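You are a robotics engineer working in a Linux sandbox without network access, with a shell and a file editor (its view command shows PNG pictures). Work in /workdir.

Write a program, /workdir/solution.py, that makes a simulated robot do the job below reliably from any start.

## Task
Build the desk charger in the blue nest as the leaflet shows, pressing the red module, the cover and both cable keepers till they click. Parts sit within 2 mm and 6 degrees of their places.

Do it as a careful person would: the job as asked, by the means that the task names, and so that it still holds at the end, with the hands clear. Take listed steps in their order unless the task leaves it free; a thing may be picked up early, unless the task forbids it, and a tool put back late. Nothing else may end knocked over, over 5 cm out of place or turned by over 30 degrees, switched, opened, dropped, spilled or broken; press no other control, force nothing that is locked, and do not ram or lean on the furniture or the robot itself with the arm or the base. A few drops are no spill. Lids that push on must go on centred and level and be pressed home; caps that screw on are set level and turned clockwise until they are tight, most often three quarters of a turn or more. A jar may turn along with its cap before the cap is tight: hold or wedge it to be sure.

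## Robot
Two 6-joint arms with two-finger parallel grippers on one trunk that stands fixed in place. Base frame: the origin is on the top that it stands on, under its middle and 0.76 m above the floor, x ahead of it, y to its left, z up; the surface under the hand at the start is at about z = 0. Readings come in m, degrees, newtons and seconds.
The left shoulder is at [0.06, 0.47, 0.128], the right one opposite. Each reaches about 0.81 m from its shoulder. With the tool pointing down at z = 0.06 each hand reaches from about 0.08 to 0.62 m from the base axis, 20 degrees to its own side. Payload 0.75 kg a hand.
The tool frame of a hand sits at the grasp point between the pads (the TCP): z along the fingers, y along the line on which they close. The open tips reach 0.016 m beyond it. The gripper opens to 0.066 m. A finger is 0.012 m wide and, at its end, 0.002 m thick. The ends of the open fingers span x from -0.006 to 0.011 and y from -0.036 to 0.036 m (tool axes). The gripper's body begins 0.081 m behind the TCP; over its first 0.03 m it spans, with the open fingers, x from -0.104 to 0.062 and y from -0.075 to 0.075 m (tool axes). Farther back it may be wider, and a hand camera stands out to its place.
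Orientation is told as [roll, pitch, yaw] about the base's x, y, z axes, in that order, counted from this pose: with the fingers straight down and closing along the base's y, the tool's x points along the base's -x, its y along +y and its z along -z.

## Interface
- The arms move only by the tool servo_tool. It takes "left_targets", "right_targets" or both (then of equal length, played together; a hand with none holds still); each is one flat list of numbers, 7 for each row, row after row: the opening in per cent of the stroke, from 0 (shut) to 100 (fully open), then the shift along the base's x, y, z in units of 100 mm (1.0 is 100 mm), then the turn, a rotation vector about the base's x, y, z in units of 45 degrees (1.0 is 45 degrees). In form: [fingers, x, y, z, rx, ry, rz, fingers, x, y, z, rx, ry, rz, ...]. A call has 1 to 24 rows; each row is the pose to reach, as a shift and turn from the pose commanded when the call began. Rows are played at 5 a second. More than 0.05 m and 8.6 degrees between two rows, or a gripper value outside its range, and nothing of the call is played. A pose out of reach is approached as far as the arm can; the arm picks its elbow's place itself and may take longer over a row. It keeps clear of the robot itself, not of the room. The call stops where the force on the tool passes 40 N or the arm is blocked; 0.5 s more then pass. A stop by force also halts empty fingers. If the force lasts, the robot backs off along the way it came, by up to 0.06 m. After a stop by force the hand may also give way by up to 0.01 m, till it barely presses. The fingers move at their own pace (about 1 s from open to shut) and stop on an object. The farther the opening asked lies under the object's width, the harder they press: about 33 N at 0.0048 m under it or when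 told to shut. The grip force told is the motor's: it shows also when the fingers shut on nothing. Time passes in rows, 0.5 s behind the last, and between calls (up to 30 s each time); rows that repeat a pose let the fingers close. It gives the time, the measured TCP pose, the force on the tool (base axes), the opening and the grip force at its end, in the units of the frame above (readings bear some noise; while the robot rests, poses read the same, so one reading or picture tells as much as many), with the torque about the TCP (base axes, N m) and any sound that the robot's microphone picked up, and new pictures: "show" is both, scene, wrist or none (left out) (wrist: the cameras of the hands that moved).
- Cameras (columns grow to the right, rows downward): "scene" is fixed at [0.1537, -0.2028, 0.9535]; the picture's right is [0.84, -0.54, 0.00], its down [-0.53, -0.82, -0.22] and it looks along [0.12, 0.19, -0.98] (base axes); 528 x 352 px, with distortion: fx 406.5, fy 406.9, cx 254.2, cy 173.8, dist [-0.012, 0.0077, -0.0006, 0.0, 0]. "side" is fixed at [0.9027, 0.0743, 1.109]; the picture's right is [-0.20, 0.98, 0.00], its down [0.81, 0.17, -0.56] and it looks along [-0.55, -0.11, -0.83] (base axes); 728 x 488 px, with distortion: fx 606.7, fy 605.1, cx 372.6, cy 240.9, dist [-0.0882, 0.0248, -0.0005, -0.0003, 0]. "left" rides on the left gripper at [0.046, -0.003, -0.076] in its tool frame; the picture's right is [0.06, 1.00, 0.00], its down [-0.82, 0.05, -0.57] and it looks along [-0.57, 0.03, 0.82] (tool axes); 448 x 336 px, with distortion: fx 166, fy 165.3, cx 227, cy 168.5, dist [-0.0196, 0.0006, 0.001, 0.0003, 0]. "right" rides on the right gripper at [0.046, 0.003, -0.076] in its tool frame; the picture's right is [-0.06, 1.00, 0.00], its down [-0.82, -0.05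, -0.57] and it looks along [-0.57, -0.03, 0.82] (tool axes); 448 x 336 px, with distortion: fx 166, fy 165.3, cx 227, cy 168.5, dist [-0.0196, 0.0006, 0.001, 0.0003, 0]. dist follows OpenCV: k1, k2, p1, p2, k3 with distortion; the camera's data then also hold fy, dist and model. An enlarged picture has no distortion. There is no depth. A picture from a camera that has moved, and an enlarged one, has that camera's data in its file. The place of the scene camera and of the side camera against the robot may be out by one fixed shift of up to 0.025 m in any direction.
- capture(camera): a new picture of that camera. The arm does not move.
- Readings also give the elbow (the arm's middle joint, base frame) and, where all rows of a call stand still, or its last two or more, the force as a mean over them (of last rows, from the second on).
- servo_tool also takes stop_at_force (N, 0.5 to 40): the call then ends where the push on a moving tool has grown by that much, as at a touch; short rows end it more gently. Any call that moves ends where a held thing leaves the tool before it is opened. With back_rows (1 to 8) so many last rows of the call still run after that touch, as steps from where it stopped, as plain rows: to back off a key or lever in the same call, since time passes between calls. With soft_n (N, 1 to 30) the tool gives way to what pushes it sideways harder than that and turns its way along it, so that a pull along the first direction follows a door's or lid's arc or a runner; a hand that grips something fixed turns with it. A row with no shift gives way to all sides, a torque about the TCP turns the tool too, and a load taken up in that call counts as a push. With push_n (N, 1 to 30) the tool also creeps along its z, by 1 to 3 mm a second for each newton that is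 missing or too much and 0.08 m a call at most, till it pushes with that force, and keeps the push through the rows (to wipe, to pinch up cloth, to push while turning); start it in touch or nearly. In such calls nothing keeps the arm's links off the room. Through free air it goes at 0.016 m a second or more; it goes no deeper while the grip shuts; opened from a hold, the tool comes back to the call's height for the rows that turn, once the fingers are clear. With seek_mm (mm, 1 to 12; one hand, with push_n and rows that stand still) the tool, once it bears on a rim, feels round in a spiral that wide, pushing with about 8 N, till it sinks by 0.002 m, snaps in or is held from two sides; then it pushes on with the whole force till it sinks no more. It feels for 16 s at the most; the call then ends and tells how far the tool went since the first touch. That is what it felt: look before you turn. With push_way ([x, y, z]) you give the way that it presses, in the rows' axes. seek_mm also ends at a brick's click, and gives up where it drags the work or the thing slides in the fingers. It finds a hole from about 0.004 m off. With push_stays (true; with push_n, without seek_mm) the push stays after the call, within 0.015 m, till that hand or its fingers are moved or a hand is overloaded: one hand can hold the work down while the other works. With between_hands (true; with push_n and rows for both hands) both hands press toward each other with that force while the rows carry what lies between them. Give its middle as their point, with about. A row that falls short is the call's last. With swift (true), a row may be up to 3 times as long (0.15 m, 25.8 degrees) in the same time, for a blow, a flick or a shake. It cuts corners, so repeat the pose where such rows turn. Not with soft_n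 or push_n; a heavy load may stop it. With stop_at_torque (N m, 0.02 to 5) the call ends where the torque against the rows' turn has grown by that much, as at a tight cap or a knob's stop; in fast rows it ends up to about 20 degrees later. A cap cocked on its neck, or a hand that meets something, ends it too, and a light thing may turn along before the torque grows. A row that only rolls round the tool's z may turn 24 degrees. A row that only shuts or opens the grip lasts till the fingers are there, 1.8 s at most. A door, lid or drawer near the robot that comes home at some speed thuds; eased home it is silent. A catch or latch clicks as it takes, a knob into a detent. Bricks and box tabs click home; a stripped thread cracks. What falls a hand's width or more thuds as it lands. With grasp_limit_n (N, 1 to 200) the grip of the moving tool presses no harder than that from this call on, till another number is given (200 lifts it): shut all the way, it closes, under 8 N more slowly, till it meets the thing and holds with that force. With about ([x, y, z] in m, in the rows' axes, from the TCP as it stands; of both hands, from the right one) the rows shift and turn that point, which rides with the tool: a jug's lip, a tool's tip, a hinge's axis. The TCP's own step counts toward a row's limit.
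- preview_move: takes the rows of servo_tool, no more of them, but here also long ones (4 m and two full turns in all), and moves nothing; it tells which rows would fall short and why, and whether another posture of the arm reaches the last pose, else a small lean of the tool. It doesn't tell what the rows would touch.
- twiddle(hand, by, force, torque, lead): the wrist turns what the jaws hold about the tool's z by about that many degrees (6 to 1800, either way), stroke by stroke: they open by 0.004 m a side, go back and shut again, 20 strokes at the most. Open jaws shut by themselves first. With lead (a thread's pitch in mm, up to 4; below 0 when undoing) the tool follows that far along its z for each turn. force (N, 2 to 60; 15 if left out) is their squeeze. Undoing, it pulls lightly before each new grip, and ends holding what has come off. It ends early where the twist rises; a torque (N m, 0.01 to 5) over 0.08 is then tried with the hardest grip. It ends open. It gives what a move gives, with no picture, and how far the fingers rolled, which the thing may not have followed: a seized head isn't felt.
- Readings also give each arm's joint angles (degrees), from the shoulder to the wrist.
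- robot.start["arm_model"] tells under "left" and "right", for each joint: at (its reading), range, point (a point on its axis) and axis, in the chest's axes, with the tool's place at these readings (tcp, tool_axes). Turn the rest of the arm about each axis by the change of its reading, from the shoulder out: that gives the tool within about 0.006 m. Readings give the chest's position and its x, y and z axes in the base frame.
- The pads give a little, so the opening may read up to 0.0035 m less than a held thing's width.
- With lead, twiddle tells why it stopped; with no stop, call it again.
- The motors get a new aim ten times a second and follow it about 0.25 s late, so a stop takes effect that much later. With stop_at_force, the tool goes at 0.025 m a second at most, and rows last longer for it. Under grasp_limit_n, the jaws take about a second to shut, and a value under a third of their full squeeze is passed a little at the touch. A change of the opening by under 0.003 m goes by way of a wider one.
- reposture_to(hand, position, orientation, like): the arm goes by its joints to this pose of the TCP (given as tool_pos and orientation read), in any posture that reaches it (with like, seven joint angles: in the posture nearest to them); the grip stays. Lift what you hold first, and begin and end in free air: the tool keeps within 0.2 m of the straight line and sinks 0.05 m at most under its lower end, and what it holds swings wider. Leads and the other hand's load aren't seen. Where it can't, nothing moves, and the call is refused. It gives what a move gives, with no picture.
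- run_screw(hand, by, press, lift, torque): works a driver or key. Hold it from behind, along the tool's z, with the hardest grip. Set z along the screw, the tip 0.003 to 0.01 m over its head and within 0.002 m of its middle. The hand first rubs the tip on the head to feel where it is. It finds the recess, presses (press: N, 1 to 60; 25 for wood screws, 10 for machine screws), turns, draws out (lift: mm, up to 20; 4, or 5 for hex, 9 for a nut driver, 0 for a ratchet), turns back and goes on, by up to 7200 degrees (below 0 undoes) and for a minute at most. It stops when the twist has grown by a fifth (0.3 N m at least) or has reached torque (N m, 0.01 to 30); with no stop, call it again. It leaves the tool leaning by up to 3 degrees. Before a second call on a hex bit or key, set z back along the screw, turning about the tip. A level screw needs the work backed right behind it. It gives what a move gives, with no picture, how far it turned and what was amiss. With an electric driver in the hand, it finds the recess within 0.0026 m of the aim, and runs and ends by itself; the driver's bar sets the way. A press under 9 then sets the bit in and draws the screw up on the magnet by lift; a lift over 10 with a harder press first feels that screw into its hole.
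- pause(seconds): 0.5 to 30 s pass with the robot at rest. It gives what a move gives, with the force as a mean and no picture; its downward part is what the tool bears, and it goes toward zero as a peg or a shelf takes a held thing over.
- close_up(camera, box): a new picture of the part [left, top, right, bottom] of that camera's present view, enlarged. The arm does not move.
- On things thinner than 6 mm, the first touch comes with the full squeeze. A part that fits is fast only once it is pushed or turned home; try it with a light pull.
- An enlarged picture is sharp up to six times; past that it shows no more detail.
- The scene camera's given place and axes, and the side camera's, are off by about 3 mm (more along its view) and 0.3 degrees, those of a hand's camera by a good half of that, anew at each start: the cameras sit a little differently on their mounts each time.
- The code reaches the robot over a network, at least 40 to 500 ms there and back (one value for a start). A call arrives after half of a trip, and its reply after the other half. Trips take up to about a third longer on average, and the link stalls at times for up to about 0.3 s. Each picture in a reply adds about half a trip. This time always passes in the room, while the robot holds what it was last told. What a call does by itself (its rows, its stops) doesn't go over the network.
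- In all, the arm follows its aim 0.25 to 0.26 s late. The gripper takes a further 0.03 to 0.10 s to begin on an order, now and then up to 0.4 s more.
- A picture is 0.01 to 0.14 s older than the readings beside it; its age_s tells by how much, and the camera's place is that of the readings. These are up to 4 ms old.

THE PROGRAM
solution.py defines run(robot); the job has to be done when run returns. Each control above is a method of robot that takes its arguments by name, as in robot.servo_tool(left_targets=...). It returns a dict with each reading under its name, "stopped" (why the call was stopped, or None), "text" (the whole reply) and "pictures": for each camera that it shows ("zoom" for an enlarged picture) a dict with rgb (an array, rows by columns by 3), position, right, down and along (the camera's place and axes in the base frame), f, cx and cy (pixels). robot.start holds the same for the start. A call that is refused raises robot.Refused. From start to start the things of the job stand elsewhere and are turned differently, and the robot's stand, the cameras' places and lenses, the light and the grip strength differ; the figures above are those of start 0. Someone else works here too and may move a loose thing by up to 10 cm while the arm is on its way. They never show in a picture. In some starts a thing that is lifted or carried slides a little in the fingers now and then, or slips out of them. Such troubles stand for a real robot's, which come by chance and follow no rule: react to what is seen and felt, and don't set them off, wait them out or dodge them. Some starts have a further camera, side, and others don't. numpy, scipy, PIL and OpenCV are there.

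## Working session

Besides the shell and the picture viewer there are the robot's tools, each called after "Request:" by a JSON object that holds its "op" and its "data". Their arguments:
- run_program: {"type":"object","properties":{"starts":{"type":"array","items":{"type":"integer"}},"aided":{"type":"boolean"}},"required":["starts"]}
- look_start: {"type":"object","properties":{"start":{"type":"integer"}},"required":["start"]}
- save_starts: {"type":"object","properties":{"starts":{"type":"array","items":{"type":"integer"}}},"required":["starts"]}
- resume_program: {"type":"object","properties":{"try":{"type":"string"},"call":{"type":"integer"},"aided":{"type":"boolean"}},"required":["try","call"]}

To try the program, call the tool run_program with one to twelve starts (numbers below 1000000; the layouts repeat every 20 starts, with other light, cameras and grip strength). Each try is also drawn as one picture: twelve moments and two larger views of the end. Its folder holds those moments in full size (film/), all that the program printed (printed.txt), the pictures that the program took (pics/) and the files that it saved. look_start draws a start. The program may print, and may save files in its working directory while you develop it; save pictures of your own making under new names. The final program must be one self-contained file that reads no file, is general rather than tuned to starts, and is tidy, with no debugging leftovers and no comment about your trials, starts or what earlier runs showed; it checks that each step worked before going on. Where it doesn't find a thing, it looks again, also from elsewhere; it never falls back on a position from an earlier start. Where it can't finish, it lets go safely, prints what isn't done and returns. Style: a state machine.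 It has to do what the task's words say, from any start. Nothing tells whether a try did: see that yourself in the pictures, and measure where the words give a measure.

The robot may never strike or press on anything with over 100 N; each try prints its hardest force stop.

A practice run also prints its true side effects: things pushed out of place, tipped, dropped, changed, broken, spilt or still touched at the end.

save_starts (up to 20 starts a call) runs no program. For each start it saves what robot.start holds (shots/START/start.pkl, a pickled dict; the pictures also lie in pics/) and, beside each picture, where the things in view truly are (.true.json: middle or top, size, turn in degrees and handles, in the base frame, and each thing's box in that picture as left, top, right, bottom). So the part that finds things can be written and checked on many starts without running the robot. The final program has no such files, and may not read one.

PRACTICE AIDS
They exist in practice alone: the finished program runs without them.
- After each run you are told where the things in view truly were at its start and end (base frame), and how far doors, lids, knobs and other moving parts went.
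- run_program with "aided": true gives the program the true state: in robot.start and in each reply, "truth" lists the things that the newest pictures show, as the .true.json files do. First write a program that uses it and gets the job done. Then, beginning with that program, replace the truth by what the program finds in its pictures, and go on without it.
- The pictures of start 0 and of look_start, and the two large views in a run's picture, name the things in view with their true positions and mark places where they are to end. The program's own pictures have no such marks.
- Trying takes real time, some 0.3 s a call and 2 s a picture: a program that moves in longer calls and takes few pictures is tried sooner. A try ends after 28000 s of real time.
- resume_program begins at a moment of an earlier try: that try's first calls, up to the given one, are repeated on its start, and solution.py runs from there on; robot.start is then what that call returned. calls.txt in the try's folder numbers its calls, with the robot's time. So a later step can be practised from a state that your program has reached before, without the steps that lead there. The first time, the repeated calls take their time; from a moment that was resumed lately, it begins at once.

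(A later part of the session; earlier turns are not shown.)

```bash
cd /workdir; ls; wc -l src/*.py; ls runs | tail -20; cat /tmp/top.txt | head -20
```

```text
bak
dev
pics
runs
shots
solution.py
src
start0
   100 src/a_geom.py
   187 src/b_model.py
   146 src/c_parts.py
   248 src/d_fit.py
   204 src/e_find.py
   196 src/f_arm.py
   196 src/g_belief.py
   267 src/h_plan.py
   346 src/j_bench.py
   423 src/k_job.py
  2313 total
021_start30
021_start31
021_start32
021_start33
021_start34
021_start35
021_start36
021_start37
021_start38
021_start39
022_start1
022_start2
022_start5
022_start6
023_start100
023_start101
023_start103
023_start105
023_start108
023_start114
top - 20:20:33 up  3:35,  0 users,  load average: 2.66, 1.10, 0.59
Tasks: 96 total, 1 running, 95 sleep, 0 d-sleep, 0 stopped, 0 zombie
%Cpu(s):  0.0 us,  2.4 sy,  0.0 ni, 95.2 id,  0.0 wa,  0.0 hi,  2.4 si,  0.0 st 
MiB Mem :   3987.3 total,   2705.7 free,   1167.9 used,    339.7 buff/cache     
MiB Swap:      0.0 total,      0.0 free,      0.0 used.   2819.4 avail Mem 

  PID USER      PR  NI    VIRT    RES    SHR S  %CPU  %MEM     TIME+ COMMAND
 4259 agent     20   0  503952 195972  54268 S   4.9   4.8   0:03.94 python3.13
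    1 root      10 -10   75820  19104   9976 S   0.0   0.5   0:35.54 process_a+
    2 root      20   0       0      0      0 S   0.0   0.0   0:00.00 kthreadd
    3 root      20   0       0      0      0 S   0.0   0.0   0:00.00 pool_work+
    4 root       0 -20       0      0      0 I   0.0   0.0   0:00.00 kworker/R+
    5 root       0 -20       0      0      0 I   0.0   0.0   0:00.00 kworker/R+
    6 root       0 -20       0      0      0 I   0.0   0.0   0:00.00 kworker/R+
    7 root       0 -20       0      0      0 I   0.0   0.0   0:00.00 kworker/R+
    8 root       0 -20       0      0      0 I   0.0   0.0   0:00.00 kworker/R+
   10 root       0 -20       0      0      0 I   0.0   0.0   0:00.00 kworker/0+
   13 root       0 -20       0      0      0 I   0.0   0.0   0:00.00 kworker/R+
   14 root      20   0       0      0      0 S   0.0   0.0   0:00.02 ksoftirqd+
   15 root      20   0       0      0      0 I   0.0   0.0   0:00.60 rcu_preem+
```

```bash
cd /workdir; cat src/k_job.py
```

```text
# ---------------------------------------------------------------- the job

class Pecks:
    """Chooses where to try a hole next, from where the part has landed in vain."""

    GRID = np.stack(np.mgrid[-3:3.01:0.15, -3:3.01:0.15], -1)

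    def __init__(self):
        self.odds, self.count = np.exp(-np.linalg.norm(self.GRID, axis=2) / 0.45), 0

    def aim(self):
        chance = cv2.GaussianBlur(self.odds, (0, 0), 3)
        return np.r_[self.GRID[np.unravel_index(chance.argmax(), chance.shape)], 0]

    def missed(self, landing):
        self.count += 1
        self.odds *= 1 - 0.8 * np.exp(-(np.abs(self.GRID - landing[:2]).max(2) / 0.55) ** 4)


class Job:
    """The state machine. Each state is a method that returns the next one."""

    SQUEEZE, MOST_TROUBLES, MOST_PICKS = 28, 10, 14

    def __init__(self, robot):
        self.bench = Bench(robot)
        self.part = self.plan = self.origin = self.pecks = None
        self.troubles, self.picks = collections.Counter(), collections.Counter()
        self.spoilt, self.clicked, self.looks, self.reach, self.shaken = [], set(), 0, 14, False
        self.state = self.withdraw

    def run(self):
        while self.state:
            try:
                self.state = self.state()
            except Trouble as trouble:
                print(f'{self.step.name}: {trouble}')
                self.troubles[self.step.name] += 1
                self.state = self.after_trouble()

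    def after_trouble(self):
        if self.state in (self.give_up, self.finish):
            return self.report
        if self.troubles[self.step.name] > self.MOST_TROUBLES:
            return self.give_up
        return self.state if self.state in (self.withdraw, self.survey) else self.recover

    @property
    def left(self):
        return [step for step in STEPS if step.name not in self.bench.fitted]

    @property
    def step(self):
        return (self.left or STEPS[-1:])[0]

    def base(self, step):
        return self.bench.fitted.get(step.base, self.bench.nest)

    def seats(self, step):
        base = self.base(step)
        return [base.pose @ twin @ step.seat for twin in (NEST.twins if base.kind is NEST else [np.eye(4)])]

    def seat(self, step=None, part=None):
        """The part's seat, turned as near to the part as it may be."""
        step, part = step or self.step, part or self.part
        T = self.plan.goal if part.holder and self.plan.final else part.pose
        return min((twin_near(step.kind, seat, T) for seat in self.seats(step)), key=lambda seat: angle(seat @ inv(T)))

    def misfit(self, step=None, part=None):
        """The step from the seat to the part, in the seat's axes."""
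        part = part or self.part
        seat, middle = self.seat(step, part), shift(*part.kind.model.middle)
        return both(seat).T @ gap(part.pose @ middle, seat @ middle)

    def sits(self, step=None, part=None, high=0.0):
        """Whether the part is believed to be in its seat, or at most that much over it."""
        misfit, round_part = self.misfit(step, part), (part or self.part).kind is GUIDE
        misfit[2] -= np.clip(misfit[2], 0, high)
        return np.linalg.norm(misfit[:3]) < 1.8 and np.linalg.norm(misfit[3:6 - round_part]) < 5.5

    def tool_for(self, T):
        """The tool's pose that puts the held part at T."""
        return T @ inv(self.part.local)

    def withdraw(self):
        """Takes both arms out of the fixed cameras' view."""
        for arm in self.bench.arms:
            arm.anchor()
            if abs(arm.joints[0]) < 140:
                arm.follow([arm.joints - (0, 4, 0, 0, 0, 0), arm.folded(max(abs(arm.joints[0]), 50)), arm.folded(150)])
        return self.survey

    def survey(self):
        bench = self.bench
        camera = bench.overheads[self.troubles[self.step.name] % len(bench.overheads)]
        view = camera.panorama(bench.robot, WORK_AREA, 1.5)
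        bench.find_fixtures(view)
        view = bench.balance(view)
        bench.use(bench.nearest_arm(bench.nest.middle))
        bench.scan(view)
        return self.find

    def find(self):
        """Measures the next part with the hand's camera."""
        bench, step = self.bench, self.step
        rivals = [part for part in bench.loose() if part.kind is step.kind]
        if not rivals:
            return self.search
        self.part = part = self.part if self.part in rivals else rivals[0]
        place, reach, self.reach = part.middle, self.reach, 14
        bench.use(bench.nearest_arm(place))
        if not bench.locate(part, place, reach):
            bench.refuted.append((part.kind, place))
            bench.lose(part)
            return self.search
        self.looks = 0
        if self.sits(high=step.proud):
            return self.press if step.press and part not in self.clicked else self.accept
        return self.choose

    def search(self):
        """Looks for the next part from one more place."""
        bench, number = self.bench, self.looks
        self.looks += 1
        if number == 2:
            part = next(part for part in bench.missing if part.kind is self.step.kind)
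            bench.enter(part, part.kind.resting(np.eye(3), bench.nest.middle, NEST_FLOOR), bench.nest)
            self.part, self.reach = part, 65
            return self.find
        view = bench.overview(max(number - 2, 0) if number > 1 else 0)
        if view is None:
            self.looks = 0
            self.troubles[self.step.name] += 4
            raise Trouble('it is nowhere to be seen')
        if view.source in bench.overheads:
            bench.find_nest(view, 160)
        bench.scan(view)
        return self.find

    def choose(self):
        bench, part, step = self.bench, self.part, self.step

        def penalties(arm, tools):
            cost = np.full(len(tools), 0.0 if arm is bench.arm else 0.4)
            for tool in self.spoilt:
                cost += 1.5 * (np.linalg.norm(tools[:, :3, :3] - tool[:3, :3], axis=(1, 2)) < 0.5)
            return cost

        self.picks[step.name] += 1
        if self.picks[step.name] > self.MOST_PICKS:
            return self.give_up
        room = bench.room(without=part)
        for _ in range(4):  # a flat part may lie in one of the tray's shallow pockets
            self.plan = plan_transfer(bench.arms, part.kind, part.pose, self.seats(step), room, penalties)
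            if self.plan:
                bench.use(self.plan.arm)
                return self.pick
            room.lower(1.2)
        raise Trouble('there is no way to take hold of it')

    def pick(self):
        bench, part, plan = self.bench, self.part, self.plan
        arm, size = bench.arm, part.kind.model.size

        def above(height):
            tool = part.pose @ plan.grip
            return shift(*unit(Z - tool[2, 1] * tool[:3, 1]) * height) @ tool

        arm.opening = min(plan.width + PICK_SPARE, Arm.STROKE)
        bench.go(above(32))
        if not bench.track(bench.picture(part.middle, 1.1 * size + 12), part, sliding(2, 3)):
            raise Trouble('it is no longer where it was seen')
        self.origin = part.pose
        self.spoilt.append(above(0))
        arm.glide(above(16), 5)
        arm.settle(above(16), (1.5, 1.5, 3), 2)
        arm.glide(above(0), 3)
        arm.settle(above(0), (1.2, 1.2, 0.7), 3)
        arm.grip(0, grasp_limit_n=self.SQUEEZE)
        if not -4 < arm.width - plan.width < 2.5:
            arm.grip(plan.width + PICK_SPARE)
            raise Trouble('the fingers did not close on it as planned')
        bench.belief.hand(part, arm)
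        self.clicked.discard(part)
        self.centre_in_pads(np.array([0.4, 2, 0.3, 4, 1.5, 4]))
        arm.glide(raised(arm.pose, 12), 4, free=False)
        arm.glide(raised(arm.pose, 22))
        self.check_hold(bench.picture(part.middle, 1.1 * size + 10))
        self.spoilt.pop()
        return self.carry

    def centre_in_pads(self, slack):
        """Takes in that the pads have moved the part by about the slack, and hold it square between them."""
        part, belief = self.part, self.bench.belief
        belief.loosen([part], slack)
        closing = part.local[:3, :3] @ self.plan.grip[:3, 1]
        grip = self.plan.grip[:3, 3] + self.plan.grip[:3, :3] @ TIP
        R = aligning(closing, Y) @ part.local[:3, :3]
        square = pose(R, apply(part.local, grip) * (1, 0, 1) - R @ grip)
        belief.assume(part, Thing(None, np.eye(4), part.holder), part.holder.pose @ square, (ANY, 0.25, ANY, 1.5, ANY, 1.0))

    def holding(self):
        return bool(self.part and self.part.holder) and self.bench.arm.width > self.plan.width - 5

    def check_hold(self, view):
        if not self.holding():
            raise Trouble('it has slipped out of the fingers')
        if not self.bench.track(view, self.part, np.array([3, 0.2, 4, 1.5, 7, 1.5]), need=0.35):
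            raise Trouble('it is not in the fingers as it should be')

    def carry(self):
        goal, self.pecks = self.seat() if self.plan.final else self.plan.goal, Pecks()
        self.bench.go(self.tool_for(raised(goal, 26 + self.step.sink * self.plan.final)))
        return self.align if self.plan.final else self.put_down

    def put_down(self):
        bench, part, goal = self.bench, self.part, self.plan.goal
        try:
            self.check_hold(bench.picture(part.middle, 1.1 * part.kind.model.size + 10))
        except Trouble:
            if not self.holding():
                raise
        bench.arm.glide(self.tool_for(raised(goal, 4)), 5, free=False)
        bench.arm.glide(self.tool_for(raised(goal, -1)), 1.5, free=False)
        self.let_go(PICK_SPARE)
        self.reach = 18
        return self.review if self.shaken else self.find

    def let_go(self, spare):
        bench, arm = self.bench, self.bench.arm
        bench.belief.hand(self.part, None)
        arm.grip(self.plan.width + spare)
        arm.glide(raised(arm.pose, 12), 3, free=False)
        arm.glide(raised(arm.pose, 16))

    def look_at_seat(self, margin):
        """Measures the held part and the work in one picture, and tells if the work was seen."""
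        model, seat = self.part.kind.model, self.seat()
        view = self.bench.picture((self.part.middle + apply(seat, model.middle)) / 2, max(0.9 * model.size, 45) + margin)
        self.check_hold(view)
        return self.bench.track_work(view)

    def align(self):
        """Brings the part close over its seat. The cover hides that, so it is first held to either side."""
        arm, sink = self.bench.arm, self.step.sink
        for aside in (0, 50, -50) if self.step.kind is COVER else (0,):
            over = self.tool_for(self.seat() @ shift(0, aside, sink + 26))
            if np.linalg.norm(gap(over, arm.pose)[:3]) > 8 and np.isfinite(arm.strain(over)):
                arm.glide(over, 15)
            if not self.look_at_seat(85) and (aside or self.step.kind is not COVER):
                raise Trouble('its place is not where it was')
        if self.step.kind is COVER:
            arm.glide(self.tool_for(raised(self.seat(), sink + 20)), 10)
        arm.glide(self.tool_for(raised(self.seat(), sink + 4)), 5)
        if not self.look_at_seat(40) and self.step.kind is not COVER:
            raise Trouble('its place is not where it was')
        return self.insert

    def insert(self):
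        """Lowers the part once, and pushes it home if it goes in."""
        bench, step, arm, pecks = self.bench, self.step, self.bench.arm, self.pecks
        clicks = bench.robot.clicks

        def over_seat(height):
            return self.tool_for(self.seat() @ shift(*pecks.aim() + height * Z))

        arm.glide(over_seat(step.sink + 2.5), 2, free=False)
        arm.settle(over_seat(step.sink + 2.5), (0.6, 0.6, 1.5), 1)
        arm.glide(over_seat(step.sink - 3.5), 1, free=False)
        if not self.holding():
            raise Trouble('it has slipped out of the fingers')
        landing = self.misfit()
        entered = landing[2] < step.sink - 1.2 or bench.robot.clicks > clicks
        if entered:
            arm.glide(self.tool_for(raised(self.seat(), -1)), 1.5, free=False)
            for force in (4, 9, 15) if step.press else (3,):
                if bench.robot.clicks == clicks:
                    arm.bear_down(TIP, force)
        if step.press and bench.robot.clicks > clicks:
            self.clicked.add(self.part)
            self.let_go(SEAT_SPARE)
            return self.check
        pecks.missed(landing)
        if entered or pecks.count % 3 == 0:
            bench.belief.loosen([self.part], np.array([0.2, 0.1, 0.4, 0.5, 1, 0.5]))
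            bench.shake_work()
            self.look_at_seat(40)
            if self.misfit()[2] < max(step.proud - 0.7, 1.2):
                self.let_go(SEAT_SPARE)
                return self.check
        if pecks.count >= 24:
            self.spoilt.append(self.origin @ self.plan.grip)
            raise Trouble('it does not go in')
        if pecks.count % 6:
            return self.insert
        arm.glide(raised(arm.pose, 12), 3, free=False)
        return self.align

    def press(self):
        """Pushes the part with the shut fingers till it clicks."""
        bench, arm, part = self.bench, self.bench.arm, self.part
        self.picks[self.step.name] += 1
        point, clicks = apply(part.pose, self.step.press), bench.robot.clicks
        heading, leans = np.degrees(np.arctan2(*(point - arm.shoulder)[1::-1])), np.repeat((0, 8, 16, 24), 2)
        R = np.array([rot(Z * heading) @ rot(Y * -lean) @ rot(Z * (yaw_of(part.pose) - heading + 90 + 180 * k)) @ DOWN
                      for k, lean in enumerate(leans)])
        tools = pose(R, point - R @ TIP)
        tool = tools[(arm.strain(tools) + (leans / 16) ** 2 + np.abs(arm.aim(tools) - arm.joints)[:, 5] / 400).argmin()]
        arm.opening = 0
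        bench.go(raised(tool, 15))
        arm.glide(raised(tool, 3), 4)
        arm.settle(raised(tool, 3), (0.6, 0.6, 1.5), 2)
        arm.glide(raised(tool, -2), 1.5, free=False)
        for force in (5, 10, 16, 22, 28):
            if bench.robot.clicks > clicks or arm.bear_down(TIP, force):
                break
        if bench.robot.clicks > clicks:
            self.clicked.add(part)
        arm.glide(raised(tool, 8), 3, free=False)
        arm.opening = Arm.STROKE
        arm.glide(raised(tool, 30))
        self.measure()
        if not self.sits() or (part not in self.clicked and self.misfit()[2] > 0.7):
            return self.choose
        return self.accept

    def measure(self):
        """Measures the part against the work from two sides."""
        bench, part, views, seen = self.bench, self.part, [], []
        bench.belief.loosen([part], spread(0.7, 1.5))
        bench.shake_work()
        for _ in range(2):
            views.append(bench.view_of(part.middle, 125 + 0.4 * part.kind.model.size, max(part.kind.model.size, 50) + 35, views))
            if not bench.track_work(views[-1]):
                raise Trouble('the work is not where it was')
            seen.append(bench.track(views[-1], part, spread(1.5, 4), need=0.35))
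        if not any(seen):
            raise Trouble('it is not where it was let go')

    def check(self):
        step = self.step
        self.measure()
        if step.press and self.part not in self.clicked and self.sits(high=step.proud):
            return self.press
        if not self.sits():
            raise Trouble('it does not sit in its place')
        return self.accept

    def accept(self):
        bench, step = self.bench, self.step
        bench.belief.assume(self.part, self.base(step), self.seat(), (0.5, 0.5, 0.3, 0.5, 0.5, 10 if step.kind is GUIDE else 1))
        bench.fitted[step.name] = self.part
        self.part, self.spoilt = None, []
        return self.inspect if self.step.kind is COVER or not self.left else self.find

    def inspect(self):
        """Makes sure that the fitted parts which can be seen still sit in their places."""
        bench, views = self.bench, []
        shut = 'top cover' in bench.fitted
        doubtful = [step for step in STEPS if step.name in bench.fitted and (step.kind in (COVER, KEEPER) or not shut)]
        while doubtful and len(views) < 3:
            views.append(bench.view_of(bench.nest.middle + 20 * Z, 150, 140, views))
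            if not bench.track_work(views[-1]):
                raise Trouble('the work is not where it was')
            doubtful = [step for step in doubtful if not self.confirmed(views[-1], step)]
        for step in doubtful[:1]:
            print(f'{step.name}: it may have come loose')
            self.troubles[step.name] += 1
            if self.troubles[step.name] <= 3 and not any(other.base == step.name for other in STEPS if other.name in bench.fitted):
                self.part = bench.fitted.pop(step.name)
        return self.find if self.left else self.finish

    def confirmed(self, view, step):
        part = self.bench.fitted[step.name]
        self.bench.belief.loosen([part], spread(0.1, 0.3))
        return self.bench.track(view, part, need=0.3) and self.sits(step, part)

    def recover(self):
        """Lifts the hand clear; what it still holds goes back to where it came from."""
        bench, arm, part = self.bench, self.bench.arm, self.part
        self.shaken = True
        if part and part.holder and not self.holding():
            bench.belief.hand(part, None)
            part.local = part.kind.resting(part.local[:3, :3], part.middle, float(bench.room(without=part).height(part.middle)))
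            self.reach = 45
        if arm.pose[2, 3] < 110:
            arm.glide(raised(arm.pose, 30), 4, free=False)
        if self.holding():
            self.plan = self.plan._replace(goal=self.origin, final=False)
            return self.carry
        return self.review

    def review(self):
        """Finds the nest and the loose things anew."""
        bench = self.bench
        view = bench.overview(0)
        bench.find_nest(view, 160)
        bench.scan(view)
        bench.use(bench.nearest_arm(bench.nest.middle))
        bench.find_nest()
        self.shaken = False
        return self.inspect

    def give_up(self):
        if self.holding():
            self.bench.go(self.tool_for(raised(self.origin, 25)))
            self.bench.arm.glide(self.tool_for(self.origin), 3, free=False)
            self.let_go(PICK_SPARE)
        return self.finish

    def finish(self):
        for arm in self.bench.arms:
            self.bench.park(arm)
        return self.report

    def report(self):
        print('Not fitted: ' + ', '.join(step.name for step in self.left) if self.left else 'The charger is built.')


def run(robot):
    Job(robot).run()
```

```bash
cd /workdir; cat src/a_geom.py src/b_model.py src/c_parts.py
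```

```text
"""Builds the desk charger in the blue nest.

Lengths are in mm and angles in degrees unless said otherwise; a pose is a 4x4 matrix.
"""
import collections
import functools
import itertools

import cv2
import numpy as np
from scipy.spatial import ConvexHull
from scipy.spatial.transform import Rotation

cv2.setNumThreads(1)

# ---------------------------------------------------------------- poses

X, Y, Z = np.eye(3)
DOWN = np.diag([-1.0, 1.0, -1.0])


def unit(v):
    return v / (np.linalg.norm(v, axis=-1, keepdims=True) + 1e-12)


def rot(vector):
    return cv2.Rodrigues(np.radians(np.array(vector, float)))[0]


def rotvec(R):
    return Rotation.from_matrix(R).as_rotvec(degrees=True)


def angle(R):
    return float(np.degrees(np.arccos(np.clip((np.trace(R[:3, :3]) - 1) / 2, -1, 1))))


def spin(axis, degrees):
    """The rotations about one axis by an array of angles."""
    cross = np.cross(axis, -np.eye(3))
    a = np.radians(degrees)[..., None, None]
    return np.eye(3) + np.sin(a) * cross + (1 - np.cos(a)) * (cross @ cross)


def pose(R=np.eye(3), p=(0, 0, 0)):
    T = np.zeros(max(np.shape(R)[:-2], np.shape(p)[:-1], key=len) + (4, 4))
    T[..., :3, :3], T[..., :3, 3], T[..., 3, 3] = R, p, 1
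    return T


def shift(x, y, z):
    return pose(p=(x, y, z))


def turn(axis, degrees):
    return pose(rot(np.asarray(axis, float) * degrees))


def inv(T):
    return pose(T[:3, :3].T, -T[:3, :3].T @ T[:3, 3])


def apply(T, points):
    return np.asarray(points, float) @ T[:3, :3].T + T[:3, 3]


def nudged(T, step):
    """T shifted by step[:3] and turned about its origin by step[3:], in the outer frame's axes."""
    return pose(rot(step[3:]) @ T[:3, :3], T[:3, 3] + step[:3])


def gap(A, B):
    """The step that nudges B onto A."""
    return np.r_[A[:3, 3] - B[:3, 3], rotvec(A[:3, :3] @ B[:3, :3].T)]


def lever(arm):
    """Turns a step about one point into the same motion told about a point that far from it."""
    M = np.eye(6)
    M[:3, 3:] = np.radians(np.cross(np.eye(3), arm).T)
    return M


def both(R):
    return np.kron(np.eye(2), R[:3, :3])


def aligning(a, b):
    """The least rotation that takes direction a to direction b."""
    axis = np.cross(a, b)
    size = np.linalg.norm(axis)
    return rot((axis / size if size > 1e-9 else unit(np.cross(a, X + 2 * Y))) * np.degrees(np.arctan2(size, a @ b)))


def yaw_of(T):
    return float(np.degrees(np.arctan2(T[1, 0], T[0, 0])))


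def tilt_of(T):
    return float(np.degrees(np.arccos(np.clip(T[2, 2], -1, 1))))


# ---------------------------------------------------------------- solid models

class Solid:
    """A convex body. Without a colour it is a cut; with paint it only colours what is there."""

    def __init__(self, points, colour, fillet=0.0, paint=False):
        self.points, self.colour, self.fillet, self.paint = np.array(points, float), colour, fillet, paint

    def prepare(self):
        hull = ConvexHull(self.points)
        _, first, face = np.unique(np.round(hull.equations, 3) + 0.0, axis=0, return_index=True, return_inverse=True)
        self.planes, face = hull.equations[first], face.ravel()
        self.low, self.high = self.points.min(0), self.points.max(0)
        self.triangles = [(corners, face[i]) for i, corners in enumerate(hull.simplices)]
        self.edges = [(*np.delete(corners, k), face[i], face[j])
                      for i, corners in enumerate(hull.simplices)
                      for k, j in enumerate(hull.neighbors[i]) if face[i] < face[j]]

    def holds(self, points):
        near = np.flatnonzero(((points >= self.low - 1e-6) & (points <= self.high + 1e-6)).all(1))
        return near[(points[near] @ self.planes[:, :3].T + self.planes[:, 3] <= 1e-6).all(1)]


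def outline(u, v, radius=0.0, steps=4):
    """The corners of a rectangle with rounded corners; a number for u or v is a half width."""
    (u0, u1), (v0, v1) = [(-s, s) if np.isscalar(s) else sorted(s) for s in (u, v)]
    if not radius:
        return np.array([(u1, v1), (u0, v1), (u0, v0), (u1, v0)])
    centres = [(u1 - radius, v1 - radius), (u0 + radius, v1 - radius), (u0 + radius, v0 + radius), (u1 - radius, v0 + radius)]
    return np.array([np.add(c, radius * np.array([np.cos(a), np.sin(a)]))
                     for k, c in enumerate(centres) for a in np.pi / 2 * (k + np.linspace(0, 1, steps + 1))])


def circle(u, v, radius, steps=20):
    a = np.linspace(0, 2 * np.pi, steps, endpoint=False)
    return np.c_[u + radius * np.cos(a), v + radius * np.sin(a)]


def loft(layers, colour, axis=2, **options):
    """The solid through (outline, height) layers stacked along an axis."""
    return Solid(np.vstack([np.insert(shape, axis, height, axis=1) for shape, height in layers]), colour, **options)


def box(x, y, z, colour, radius=0.0, **options):
    return loft([(outline(x, y, radius), h) for h in ((-z, z) if np.isscalar(z) else z)], colour, **options)


def lathe(x, y, profile, colour, steps=20, **options):
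    return loft([(circle(x, y, r, steps), h) for r, h in profile], colour, **options)


class Model:
    """Solids laid over one another in order, with samples of the edges and faces that result."""

    RING = np.radians(np.arange(2.5, 360, 5))

    def __init__(self, solids, spacing, cell):
        self.solids, self.spacing, self.cell = solids, spacing, cell
        for solid in solids:
            solid.prepare()
        self.colours = sorted({s.colour for s in solids if s.colour})
        corners = np.vstack([s.points for s in solids if s.colour and not s.paint])
        self.hull = corners[ConvexHull(corners).vertices]
        self.low, self.high = corners.min(0), corners.max(0)
        self.size = float(np.linalg.norm(self.high - self.low))
        self.middle = (self.low + self.high) / 2
        self.sample_edges(spacing)
        self.sample_faces(spacing * 1.5)
        self.fill_grid()

    def material(self, points):
        """The index of each point's colour, or -1 in the air."""
        found = np.full(len(points), -1, np.int8)
        for solid in self.solids:
            inside = solid.holds(points)
            if solid.paint:
                inside = inside[found[inside] >= 0]
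            found[inside] = self.colours.index(solid.colour) if solid.colour else -1
        return found

    def sample_edges(self, spacing):
        rows = []
        for s, solid in enumerate(self.solids):
            for a, b, f, g in solid.edges:
                length = np.linalg.norm(solid.points[a] - solid.points[b])
                count = max(1, round(length / spacing))
                if length > 0.15:
                    rows += [(*(solid.points[a] * (1 - t) + solid.points[b] * t), *(solid.points[b] - solid.points[a]) / length,
                              *solid.planes[f, :3], *solid.planes[g, :3], length / count, solid.fillet, s, a, b, t)
                             for t in (np.arange(count) + 0.5) / count]
        rows = np.array(rows)
        point, along, u = rows[:, 0:3], rows[:, 3:6], rows[:, 6:9]
        v = np.cross(along, u)

        def around(a):
            return np.cos(a)[..., None] * u[:, None] + np.sin(a)[..., None] * v[:, None]

        ring = self.material((point[:, None] + 0.12 * around(self.RING[None])).reshape(-1, 3)).reshape(len(rows), -1)
        air = ring < 0
        begins, ends = air & ~np.roll(air, 1, 1), air & ~np.roll(air, -1, 1)
        first, last, each = begins.argmax(1), ends.argmax(1), np.arange(len(rows))
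        sides = np.c_[ring[each, first - 1], ring[each, (last + 1) % len(self.RING)]]
        bend = air.sum(1) * 5 - 180
        normals = around(np.c_[self.RING[first] + np.radians(87.5), self.RING[last] - np.radians(87.5)])
        crease = (np.abs(bend) > 33) | (sides[:, 0] != sides[:, 1])
        keep = (begins.sum(1) == 1) & (crease | (bend > 7))
        _, once = np.unique(np.round(point[keep] / 0.1), axis=0, return_index=True)
        keep = np.flatnonzero(keep)[np.sort(once)]
        self.point, self.along, self.normals = point[keep], along[keep], normals[keep]
        self.crease, self.convex, self.sides = crease[keep], bend[keep] > 7, sides[keep]
        self.length = rows[keep, 12]
        self.fillet = rows[keep, 13] * (bend[keep] > 33)
        self.origin = rows[keep, 14:]

    def sample_faces(self, spacing):
        points, normals, faces = [], [], []
        for s, solid in enumerate(self.solids):
            for corners, face in solid.triangles if not solid.paint else ():
                a, b, c = solid.points[corners]
                k = np.arange(int(np.linalg.norm(np.cross(b - a, c - a)) / 2 / spacing ** 2 + 0.7))
                uv = (0.5 + np.outer(k + 1, (0.7548776662, 0.5698402910))) % 1
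                uv[uv.sum(1) > 1] = 1 - uv[uv.sum(1) > 1]
                points.append(a + uv @ [b - a, c - a])
                normals.append(np.tile(solid.planes[face, :3] * (1 if solid.colour else -1), (len(k), 1)))
                faces.append(np.full(len(k), s * 1000 + face))
        points, normals, faces = np.vstack(points), np.vstack(normals), np.concatenate(faces)
        inner = self.material(points - 0.05 * normals)
        keep = (inner >= 0) & (self.material(points + 0.05 * normals) < 0)
        self.skin, self.skin_normal, self.skin_colour = points[keep], normals[keep], inner[keep]

    def fill_grid(self):
        shape = np.ceil((self.high - self.low) / self.cell).astype(int) + 2
        self.corner = self.low - self.cell
        self.grid = np.zeros(shape, bool)
        for solid in self.solids:
            if solid.paint:
                continue
            low = np.clip(((solid.low - self.corner) / self.cell).astype(int), 0, shape - 1)
            high = np.clip(((solid.high - self.corner) / self.cell).astype(int) + 1, 1, shape)
            cells = np.stack(np.mgrid[low[0]:high[0], low[1]:high[1], low[2]:high[2]], -1).reshape(-1, 3)
            for chunk in np.array_split(cells, len(cells) // 50000 + 1):
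                self.grid[tuple(chunk[solid.holds(self.corner + (chunk + 0.5) * self.cell)].T)] = bool(solid.colour)

    def filled(self, points):
        cells = ((points - self.corner) / self.cell).astype(np.int32)
        np.clip(cells, 0, np.array(self.grid.shape) - 1, out=cells)
        return self.grid[cells[..., 0], cells[..., 1], cells[..., 2]]

    def hides(self, points, eye):
        """Whether the model lies between each point and the eye, both in the model's frame."""
        ray = unit(eye - points) + 1e-9
        a, b = (self.low - points) / ray, (self.high - points) / ray
        enter = np.maximum(np.minimum(a, b).max(1), 1.5 * self.cell)
        leave = np.minimum(np.maximum(a, b).min(1), np.linalg.norm(eye - points, axis=1))
        hit = np.zeros(len(points), bool)
        through = np.flatnonzero(leave > enter)
        if len(through):
            span = (leave - enter)[through]
            steps = np.linspace(0, 1, int(np.clip(span.max() / (2 * self.cell), 4, 60)), dtype=np.float32)
            reach = (enter[through, None] + span[:, None] * steps).astype(np.float32)
            path = points[through, None].astype(np.float32) + reach[..., None] * ray[through, None].astype(np.float32)
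            hit[through] = self.filled(path).any(1)
        return hit

    def edges_seen(self, eye):
        """The indices of the edge samples that show from the eye, their places, which are outlines,
        the way out of the model at each, and the colours that show beside them."""
        ray = unit(eye - self.point)
        facing = np.einsum('nkj,nj->nk', self.normals, ray)
        rim = self.convex & ((facing > 0).sum(1) == 1)
        seen = np.flatnonzero(rim | (self.crease & (facing > 0).all(1)))
        normals, ray, rim = self.normals[seen], ray[seen], rim[seen]
        middle = unit(normals.sum(1))
        grazing = unit(np.cross(self.along[seen], ray))
        grazing *= np.sign((grazing * middle).sum(1))[:, None]
        outward = np.where(rim[:, None], grazing, middle)
        depth = 1 / np.maximum((middle * normals[:, 0]).sum(1), 0.3)
        points = self.point[seen] + self.fillet[seen, None] * (outward - middle * depth[:, None])
        clear = ~self.hides(self.point[seen] + self.cell * outward, eye)
        colours = np.where(facing[seen] > 0, self.sides[seen], self.sides[seen, ::-1])
        return seen[clear], points[clear], rim[clear], outward[clear], colours[clear]

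    def faces_seen(self, eye):
        seen = np.flatnonzero((self.skin_normal * unit(eye - self.skin)).sum(1) > 0.2)
        return seen[~self.hides(self.skin[seen] + self.cell * self.skin_normal[seen], eye)]


# ---------------------------------------------------------------- the things of the job

SIDES = (-1, 1)
NEST_FLOOR, TRAY_TOP = 16.0, 12.0


def nest_solids():
    pocket = outline(56.6, 29.5, 4.9)
    return [box(80, 45, (0, 12.3), 'steel', fillet=0.4), box(68.45, 39.35, (12.3, 21), 'navy', 4.1, fillet=0.4),
            loft([(pocket, NEST_FLOOR), (pocket, 21)], None), loft([(pocket, 17.6), (outline(58.2, 31.2, 4.9), 21)], None)]


def tray_solids():
    return [box(175, 100, (0, TRAY_TOP), 'steel', 8, fillet=0.5)]


def housing_solids():
    solids = [box(56, 29, (0, 20), 'white', 4.65, fillet=0.5), box(53.1, 26.1, (6.3, 20), None, 2.3),
              box(39.3, 26.1, (3.2, 6.3), None), box((-56, -53.1), 11.05, (6.3, 20), None)]
    for s in SIDES:
        solids += [box((53.1, 56), (4.55 * s, 21.55 * s), (6.3, 20), None), box(34.85, (15.85 * s, 22.25 * s), (3.2, 6.3), 'white')]
    return solids + [lathe(31.1 * s, -18, [(1.95, 6.3), (1.95, 10.9), (0.55, 14.8)], 'white', 12) for s in SIDES]


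def board_solids():
    holes = [(-31, -18, 2.4), (31, -18, 2.4), (27, 4, 2.4), (-1, -10, 1.45), (-1, 10, 1.45)]
    chips = [(-16, 18, 3, 1.5, 'black'), (21, -12, 2, 2, 'black'), (-18, -18, 2.5, 2, 'black'),
             (12, 18, 0.85, 1.5, 'gold'), (29, -9, 0.8, 1.5, 'gold'), (-10, -18, 0.8, 1.5, 'gold')]
    solids = [box(36, 23, (0, 1.6), 'green', 2.1)]
    solids += [box((x - a, x + a), (y - a, y + a), (0, 1.6), None) for x, y, a in holes]
    solids += [box((x - a, x + a), (y - b, y + b), (1.6, 2.2), colour) for x, y, a, b, colour in chips]
    solids += [box((-28.9, -13.1), (5.4 * s, 10.9 * s), (1.6, 20.85), 'yellow', fillet=1) for s in SIDES]
    solids += [box((-31.85, -10.15), 5.4, (1.6, 21.25), 'black'), box((9.5, 16.5), 11.95, (1.6, 6.55), 'black'),
               box((11.62, 14.38), 9.55, (1.6, 6.55), None)]
    for x in (-31, 22, 31):
        solids += [lathe(x, 18, [(3.3, 1.6), (3.3, 12.5)], 'black', 16, fillet=0.5),
                   lathe(x, 18, [(2.9, 12.2), (2.9, 12.5)], 'metal', 16, paint=True)]
    return solids


def guide_solids():
    return [lathe(0, 0, [(6, 3.9), (6, 26)], 'mint', 24, fillet=0.4), lathe(0, 0, [(0.65, 0), (1.85, 2.7), (1.85, 3.9)], 'mint pin', 12),
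            lathe(0, 0, [(2.5, 26), (2.5, 27.6), (0.85, 32)], 'mint tip', 12)]


def cooler_solids():
    fins = [box((1.35 * s, 5 * s), (y - 0.73, y + 0.73), (4, 26), 'metal') for s in SIDES for y in np.linspace(-14.27, 14.27, 7)]
    return [box(1.35, 15, (4, 26), 'metal')] + fins + [lathe(0, 10 * s, [(0.2, 0), (1, 2.3), (1, 4)], 'metal pin', 10) for s in SIDES]


def module_solids():
    return [box(2.95, 13, (18.1, 22), 'red', fillet=0.4), box(0.8, 13, (4.5, 18.1), 'red'), box(0.8, 9.1, (0, 4.5), 'gold')] + [
        box((0.8 * s, 2.7 * s), 8, (4.7, 16.8), 'black') for s in SIDES]


def block_solids(colour, half):
    return [box((-9.05, 3.92), half, (0, 21), colour, fillet=0.3), box((3.92, 7.7), half - 2.37, (0, 21), colour),
            box((7.7, 9.05), half, (0, 21), colour, fillet=0.3)] + [
        box((-8.2, -4.47), (3.17 * s, 4.95 * s), (20.7, 21), 'gold pad', paint=True) for s in SIDES]


def cover_solids():
    solids = [box(56, 29, (2.6, 18), 'white', 4.9, fillet=0.6), box(53.6, 26.6, (0, 16), None, 2.7), box(40, 25.8, (0, 16), 'white'),
              box((-56, -53.6), 10.9, (0, 11), None), box((23.7, 30.4), (0.65, 7.35), (16, 18), None)]
    solids += [box((53.6, 56), (4.6 * s, 21.4 * s), (0, 11), None) for s in SIDES]
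    return solids + [box((x - 2.7, x + 2.7), 5.25, (16, 18), None) for x in (-32, -8)]


def keeper_solids():
    return [box(7, 13, (2.95, 16), 'grey', 3.05, fillet=0.3), box(2.25, 4.9, (0, 2.95), 'grey peg', fillet=0.4),
            box(7, 0.96, (12, 16), None), loft([(circle(0, 12, 2.5, 14), x) for x in (-7, 7)], None, axis=0)]


def finger_solids(s):
    return [loft([(outline((-2.2, 7.9), (0.1 * s, 1.7 * s)), 16), (outline((-21.3, 17.9), (5.4 * s, 24.7 * s)), -36)], 'black')]


class Kind:
    """What is known about one sort of thing, in its own frame; z is up when it is fitted.

    rests: its axes that may point up when it lies loose.
    stands: those on which it may be put down on the way.
    turns: how many times it looks the same in a full turn about z.
    faces: for each axis along which the fingers may close, the width and the flat
        patches (u0, u1, v0, v1) in the two other axes.
    anchors: the points that the fingers may aim at.
    waist: the height about which it looks much the same when turned over.
    contrast: how well its edges show where the light is poor.
    """

    def __init__(self, solids, spacing, cell, rests=(Z,), stands=(Z,), turns=1, faces=None, anchors=(), waist=None, contrast=1.0):
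        self.solids, self.spacing, self.cell = solids, spacing, cell
        self.rests, self.stands, self.faces, self.anchors, self.contrast = rests, stands, faces, anchors, contrast
        self.twins = np.array([turn(Z, 360 * k / turns) for k in range(turns)])
        self.flips = [] if waist is None else [shift(0, 0, 2 * waist) @ turn(axis, 180) for axis in (X, Y)[:1 + (turns == 1)]]

    def model(self):
        return Model(self.solids, self.spacing, self.cell)

    def resting(self, R, place, floor):
        """The pose that has this rotation, its middle over the place and its lowest point on the floor."""
        middle = R @ self.model.middle
        return pose(R, (place[0] - middle[0], place[1] - middle[1], floor - (self.model.hull @ R[2]).min()))


def block_kind(colour, half):
    sides = (Z, X, -X, Y, -Y, -Z)
    return Kind(block_solids(colour, half), 1.0, 0.4, sides, sides, anchors=[(0, 0, 10.5)], waist=10.5,
                faces={0: (18.1, [(-half, half, 0, 21)]), 1: (2 * half, [(-9, 4, 0, 21), (7.7, 9, 0, 21)]), 2: (21, [(-9, 9, -half, half)])})


NEST = Kind(nest_solids(), 2.5, 0.7, turns=2)
TRAY = Kind(tray_solids(), 3.0, 2.0, turns=2)
FINGERS = {s: Kind(finger_solids(s), 1.2, 0.7) for s in SIDES}
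HOUSING = Kind(housing_solids(), 2.0, 0.6, faces={1: (58, [(-50, 50, 0, 20)])}, anchors=[(0, 0, 10)])
BOARD = Kind(board_solids(), 1.5, 0.5, faces={1: (21.8, [(-28.5, -13.5, 2, 20.5)])}, anchors=[(-20, 0, 11)])
GUIDE = Kind(guide_solids(), 1.0, 0.4, (Z, X), (X,), 24, {1: (12, [(-4, 4, 4, 26)])}, [(0, 0, 17)], 15, 0.55)
COOLER = Kind(cooler_solids(), 1.2, 0.3, (X, Z, Y, -Z), (X, Y, -Z), 2,
              {0: (10, [(-15, 15, 4, 26)]), 1: (30, [(-5, 5, 4, 26)])}, [(0, 0, 17)], 15)
MODULE = Kind(module_solids(), 1.0, 0.3, (X, Z, -Z), (X,), 2,
              {1: (26, [(-3, 3, 18, 22), (-1, 1, 4.5, 18)])}, [(0, 0, 15), (0, 0, 18)])
INLET, ORANGE_PORT, BLUE_PORT = block_kind('black', 13), block_kind('orange', 10.5), block_kind('blue', 10.5)
COVER = Kind(cover_solids(), 2.0, 0.6, faces={1: (58, [(-50, 50, 3, 18)])}, anchors=[(0, 0, 10)])
KEEPER = Kind(keeper_solids(), 1.0, 0.4, (Z, X, Y, -Z), (Z, X, Y, -Z), 2,
              {0: (14, [(-10, 10, 3, 16)]), 1: (26, [(-4.5, 4.5, 3, 16)])}, [(0, 0, 9.5)], 9.5)

# The leaflet's steps. seat is the part's pose in its base and sink how far it goes down after it
# first meets the base. press is the spot, in its own frame, that is pushed till it clicks, and
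# proud how high over its seat it may stand before that.
Step = collections.namedtuple('Step', 'name kind base seat sink press proud', defaults=[None, 0.0])
STEPS = [
    Step('lower housing', HOUSING, 'nest', shift(0, 0, NEST_FLOOR), 4.6),
    Step('main board', BOARD, 'lower housing', shift(0, 0, 6.7), 8.3),
    Step('light guide', GUIDE, 'main board', shift(27, 4, -2.3), 3.9),
    Step('cooling block', COOLER, 'main board', shift(-1, 0, -2.4), 4),
    Step('red module', MODULE, 'main board', shift(13, 0, 2), 4.5, (0, 0, 22), 4.0),
    Step('mains inlet', INLET, 'lower housing', shift(-48.6, 0, 6.8) @ turn(Z, 180), 13.2),
    Step('orange port block', ORANGE_PORT, 'lower housing', shift(48.6, -13.1, 6.8), 13.2),
    Step('blue port block', BLUE_PORT, 'lower housing', shift(48.6, 13.1, 6.8), 13.2),
    Step('top cover', COVER, 'lower housing', shift(0, 0, 17.8), 6.6, (5, 0, 18), 4.0),
    Step('first cable keeper', KEEPER, 'top cover', shift(-8, 0, 15.05), 2.95, (0, 0, 16), 2.4),
    Step('second cable keeper', KEEPER, 'top cover', shift(-32, 0, 15.05), 2.95, (0, 0, 16), 2.4),
]
```

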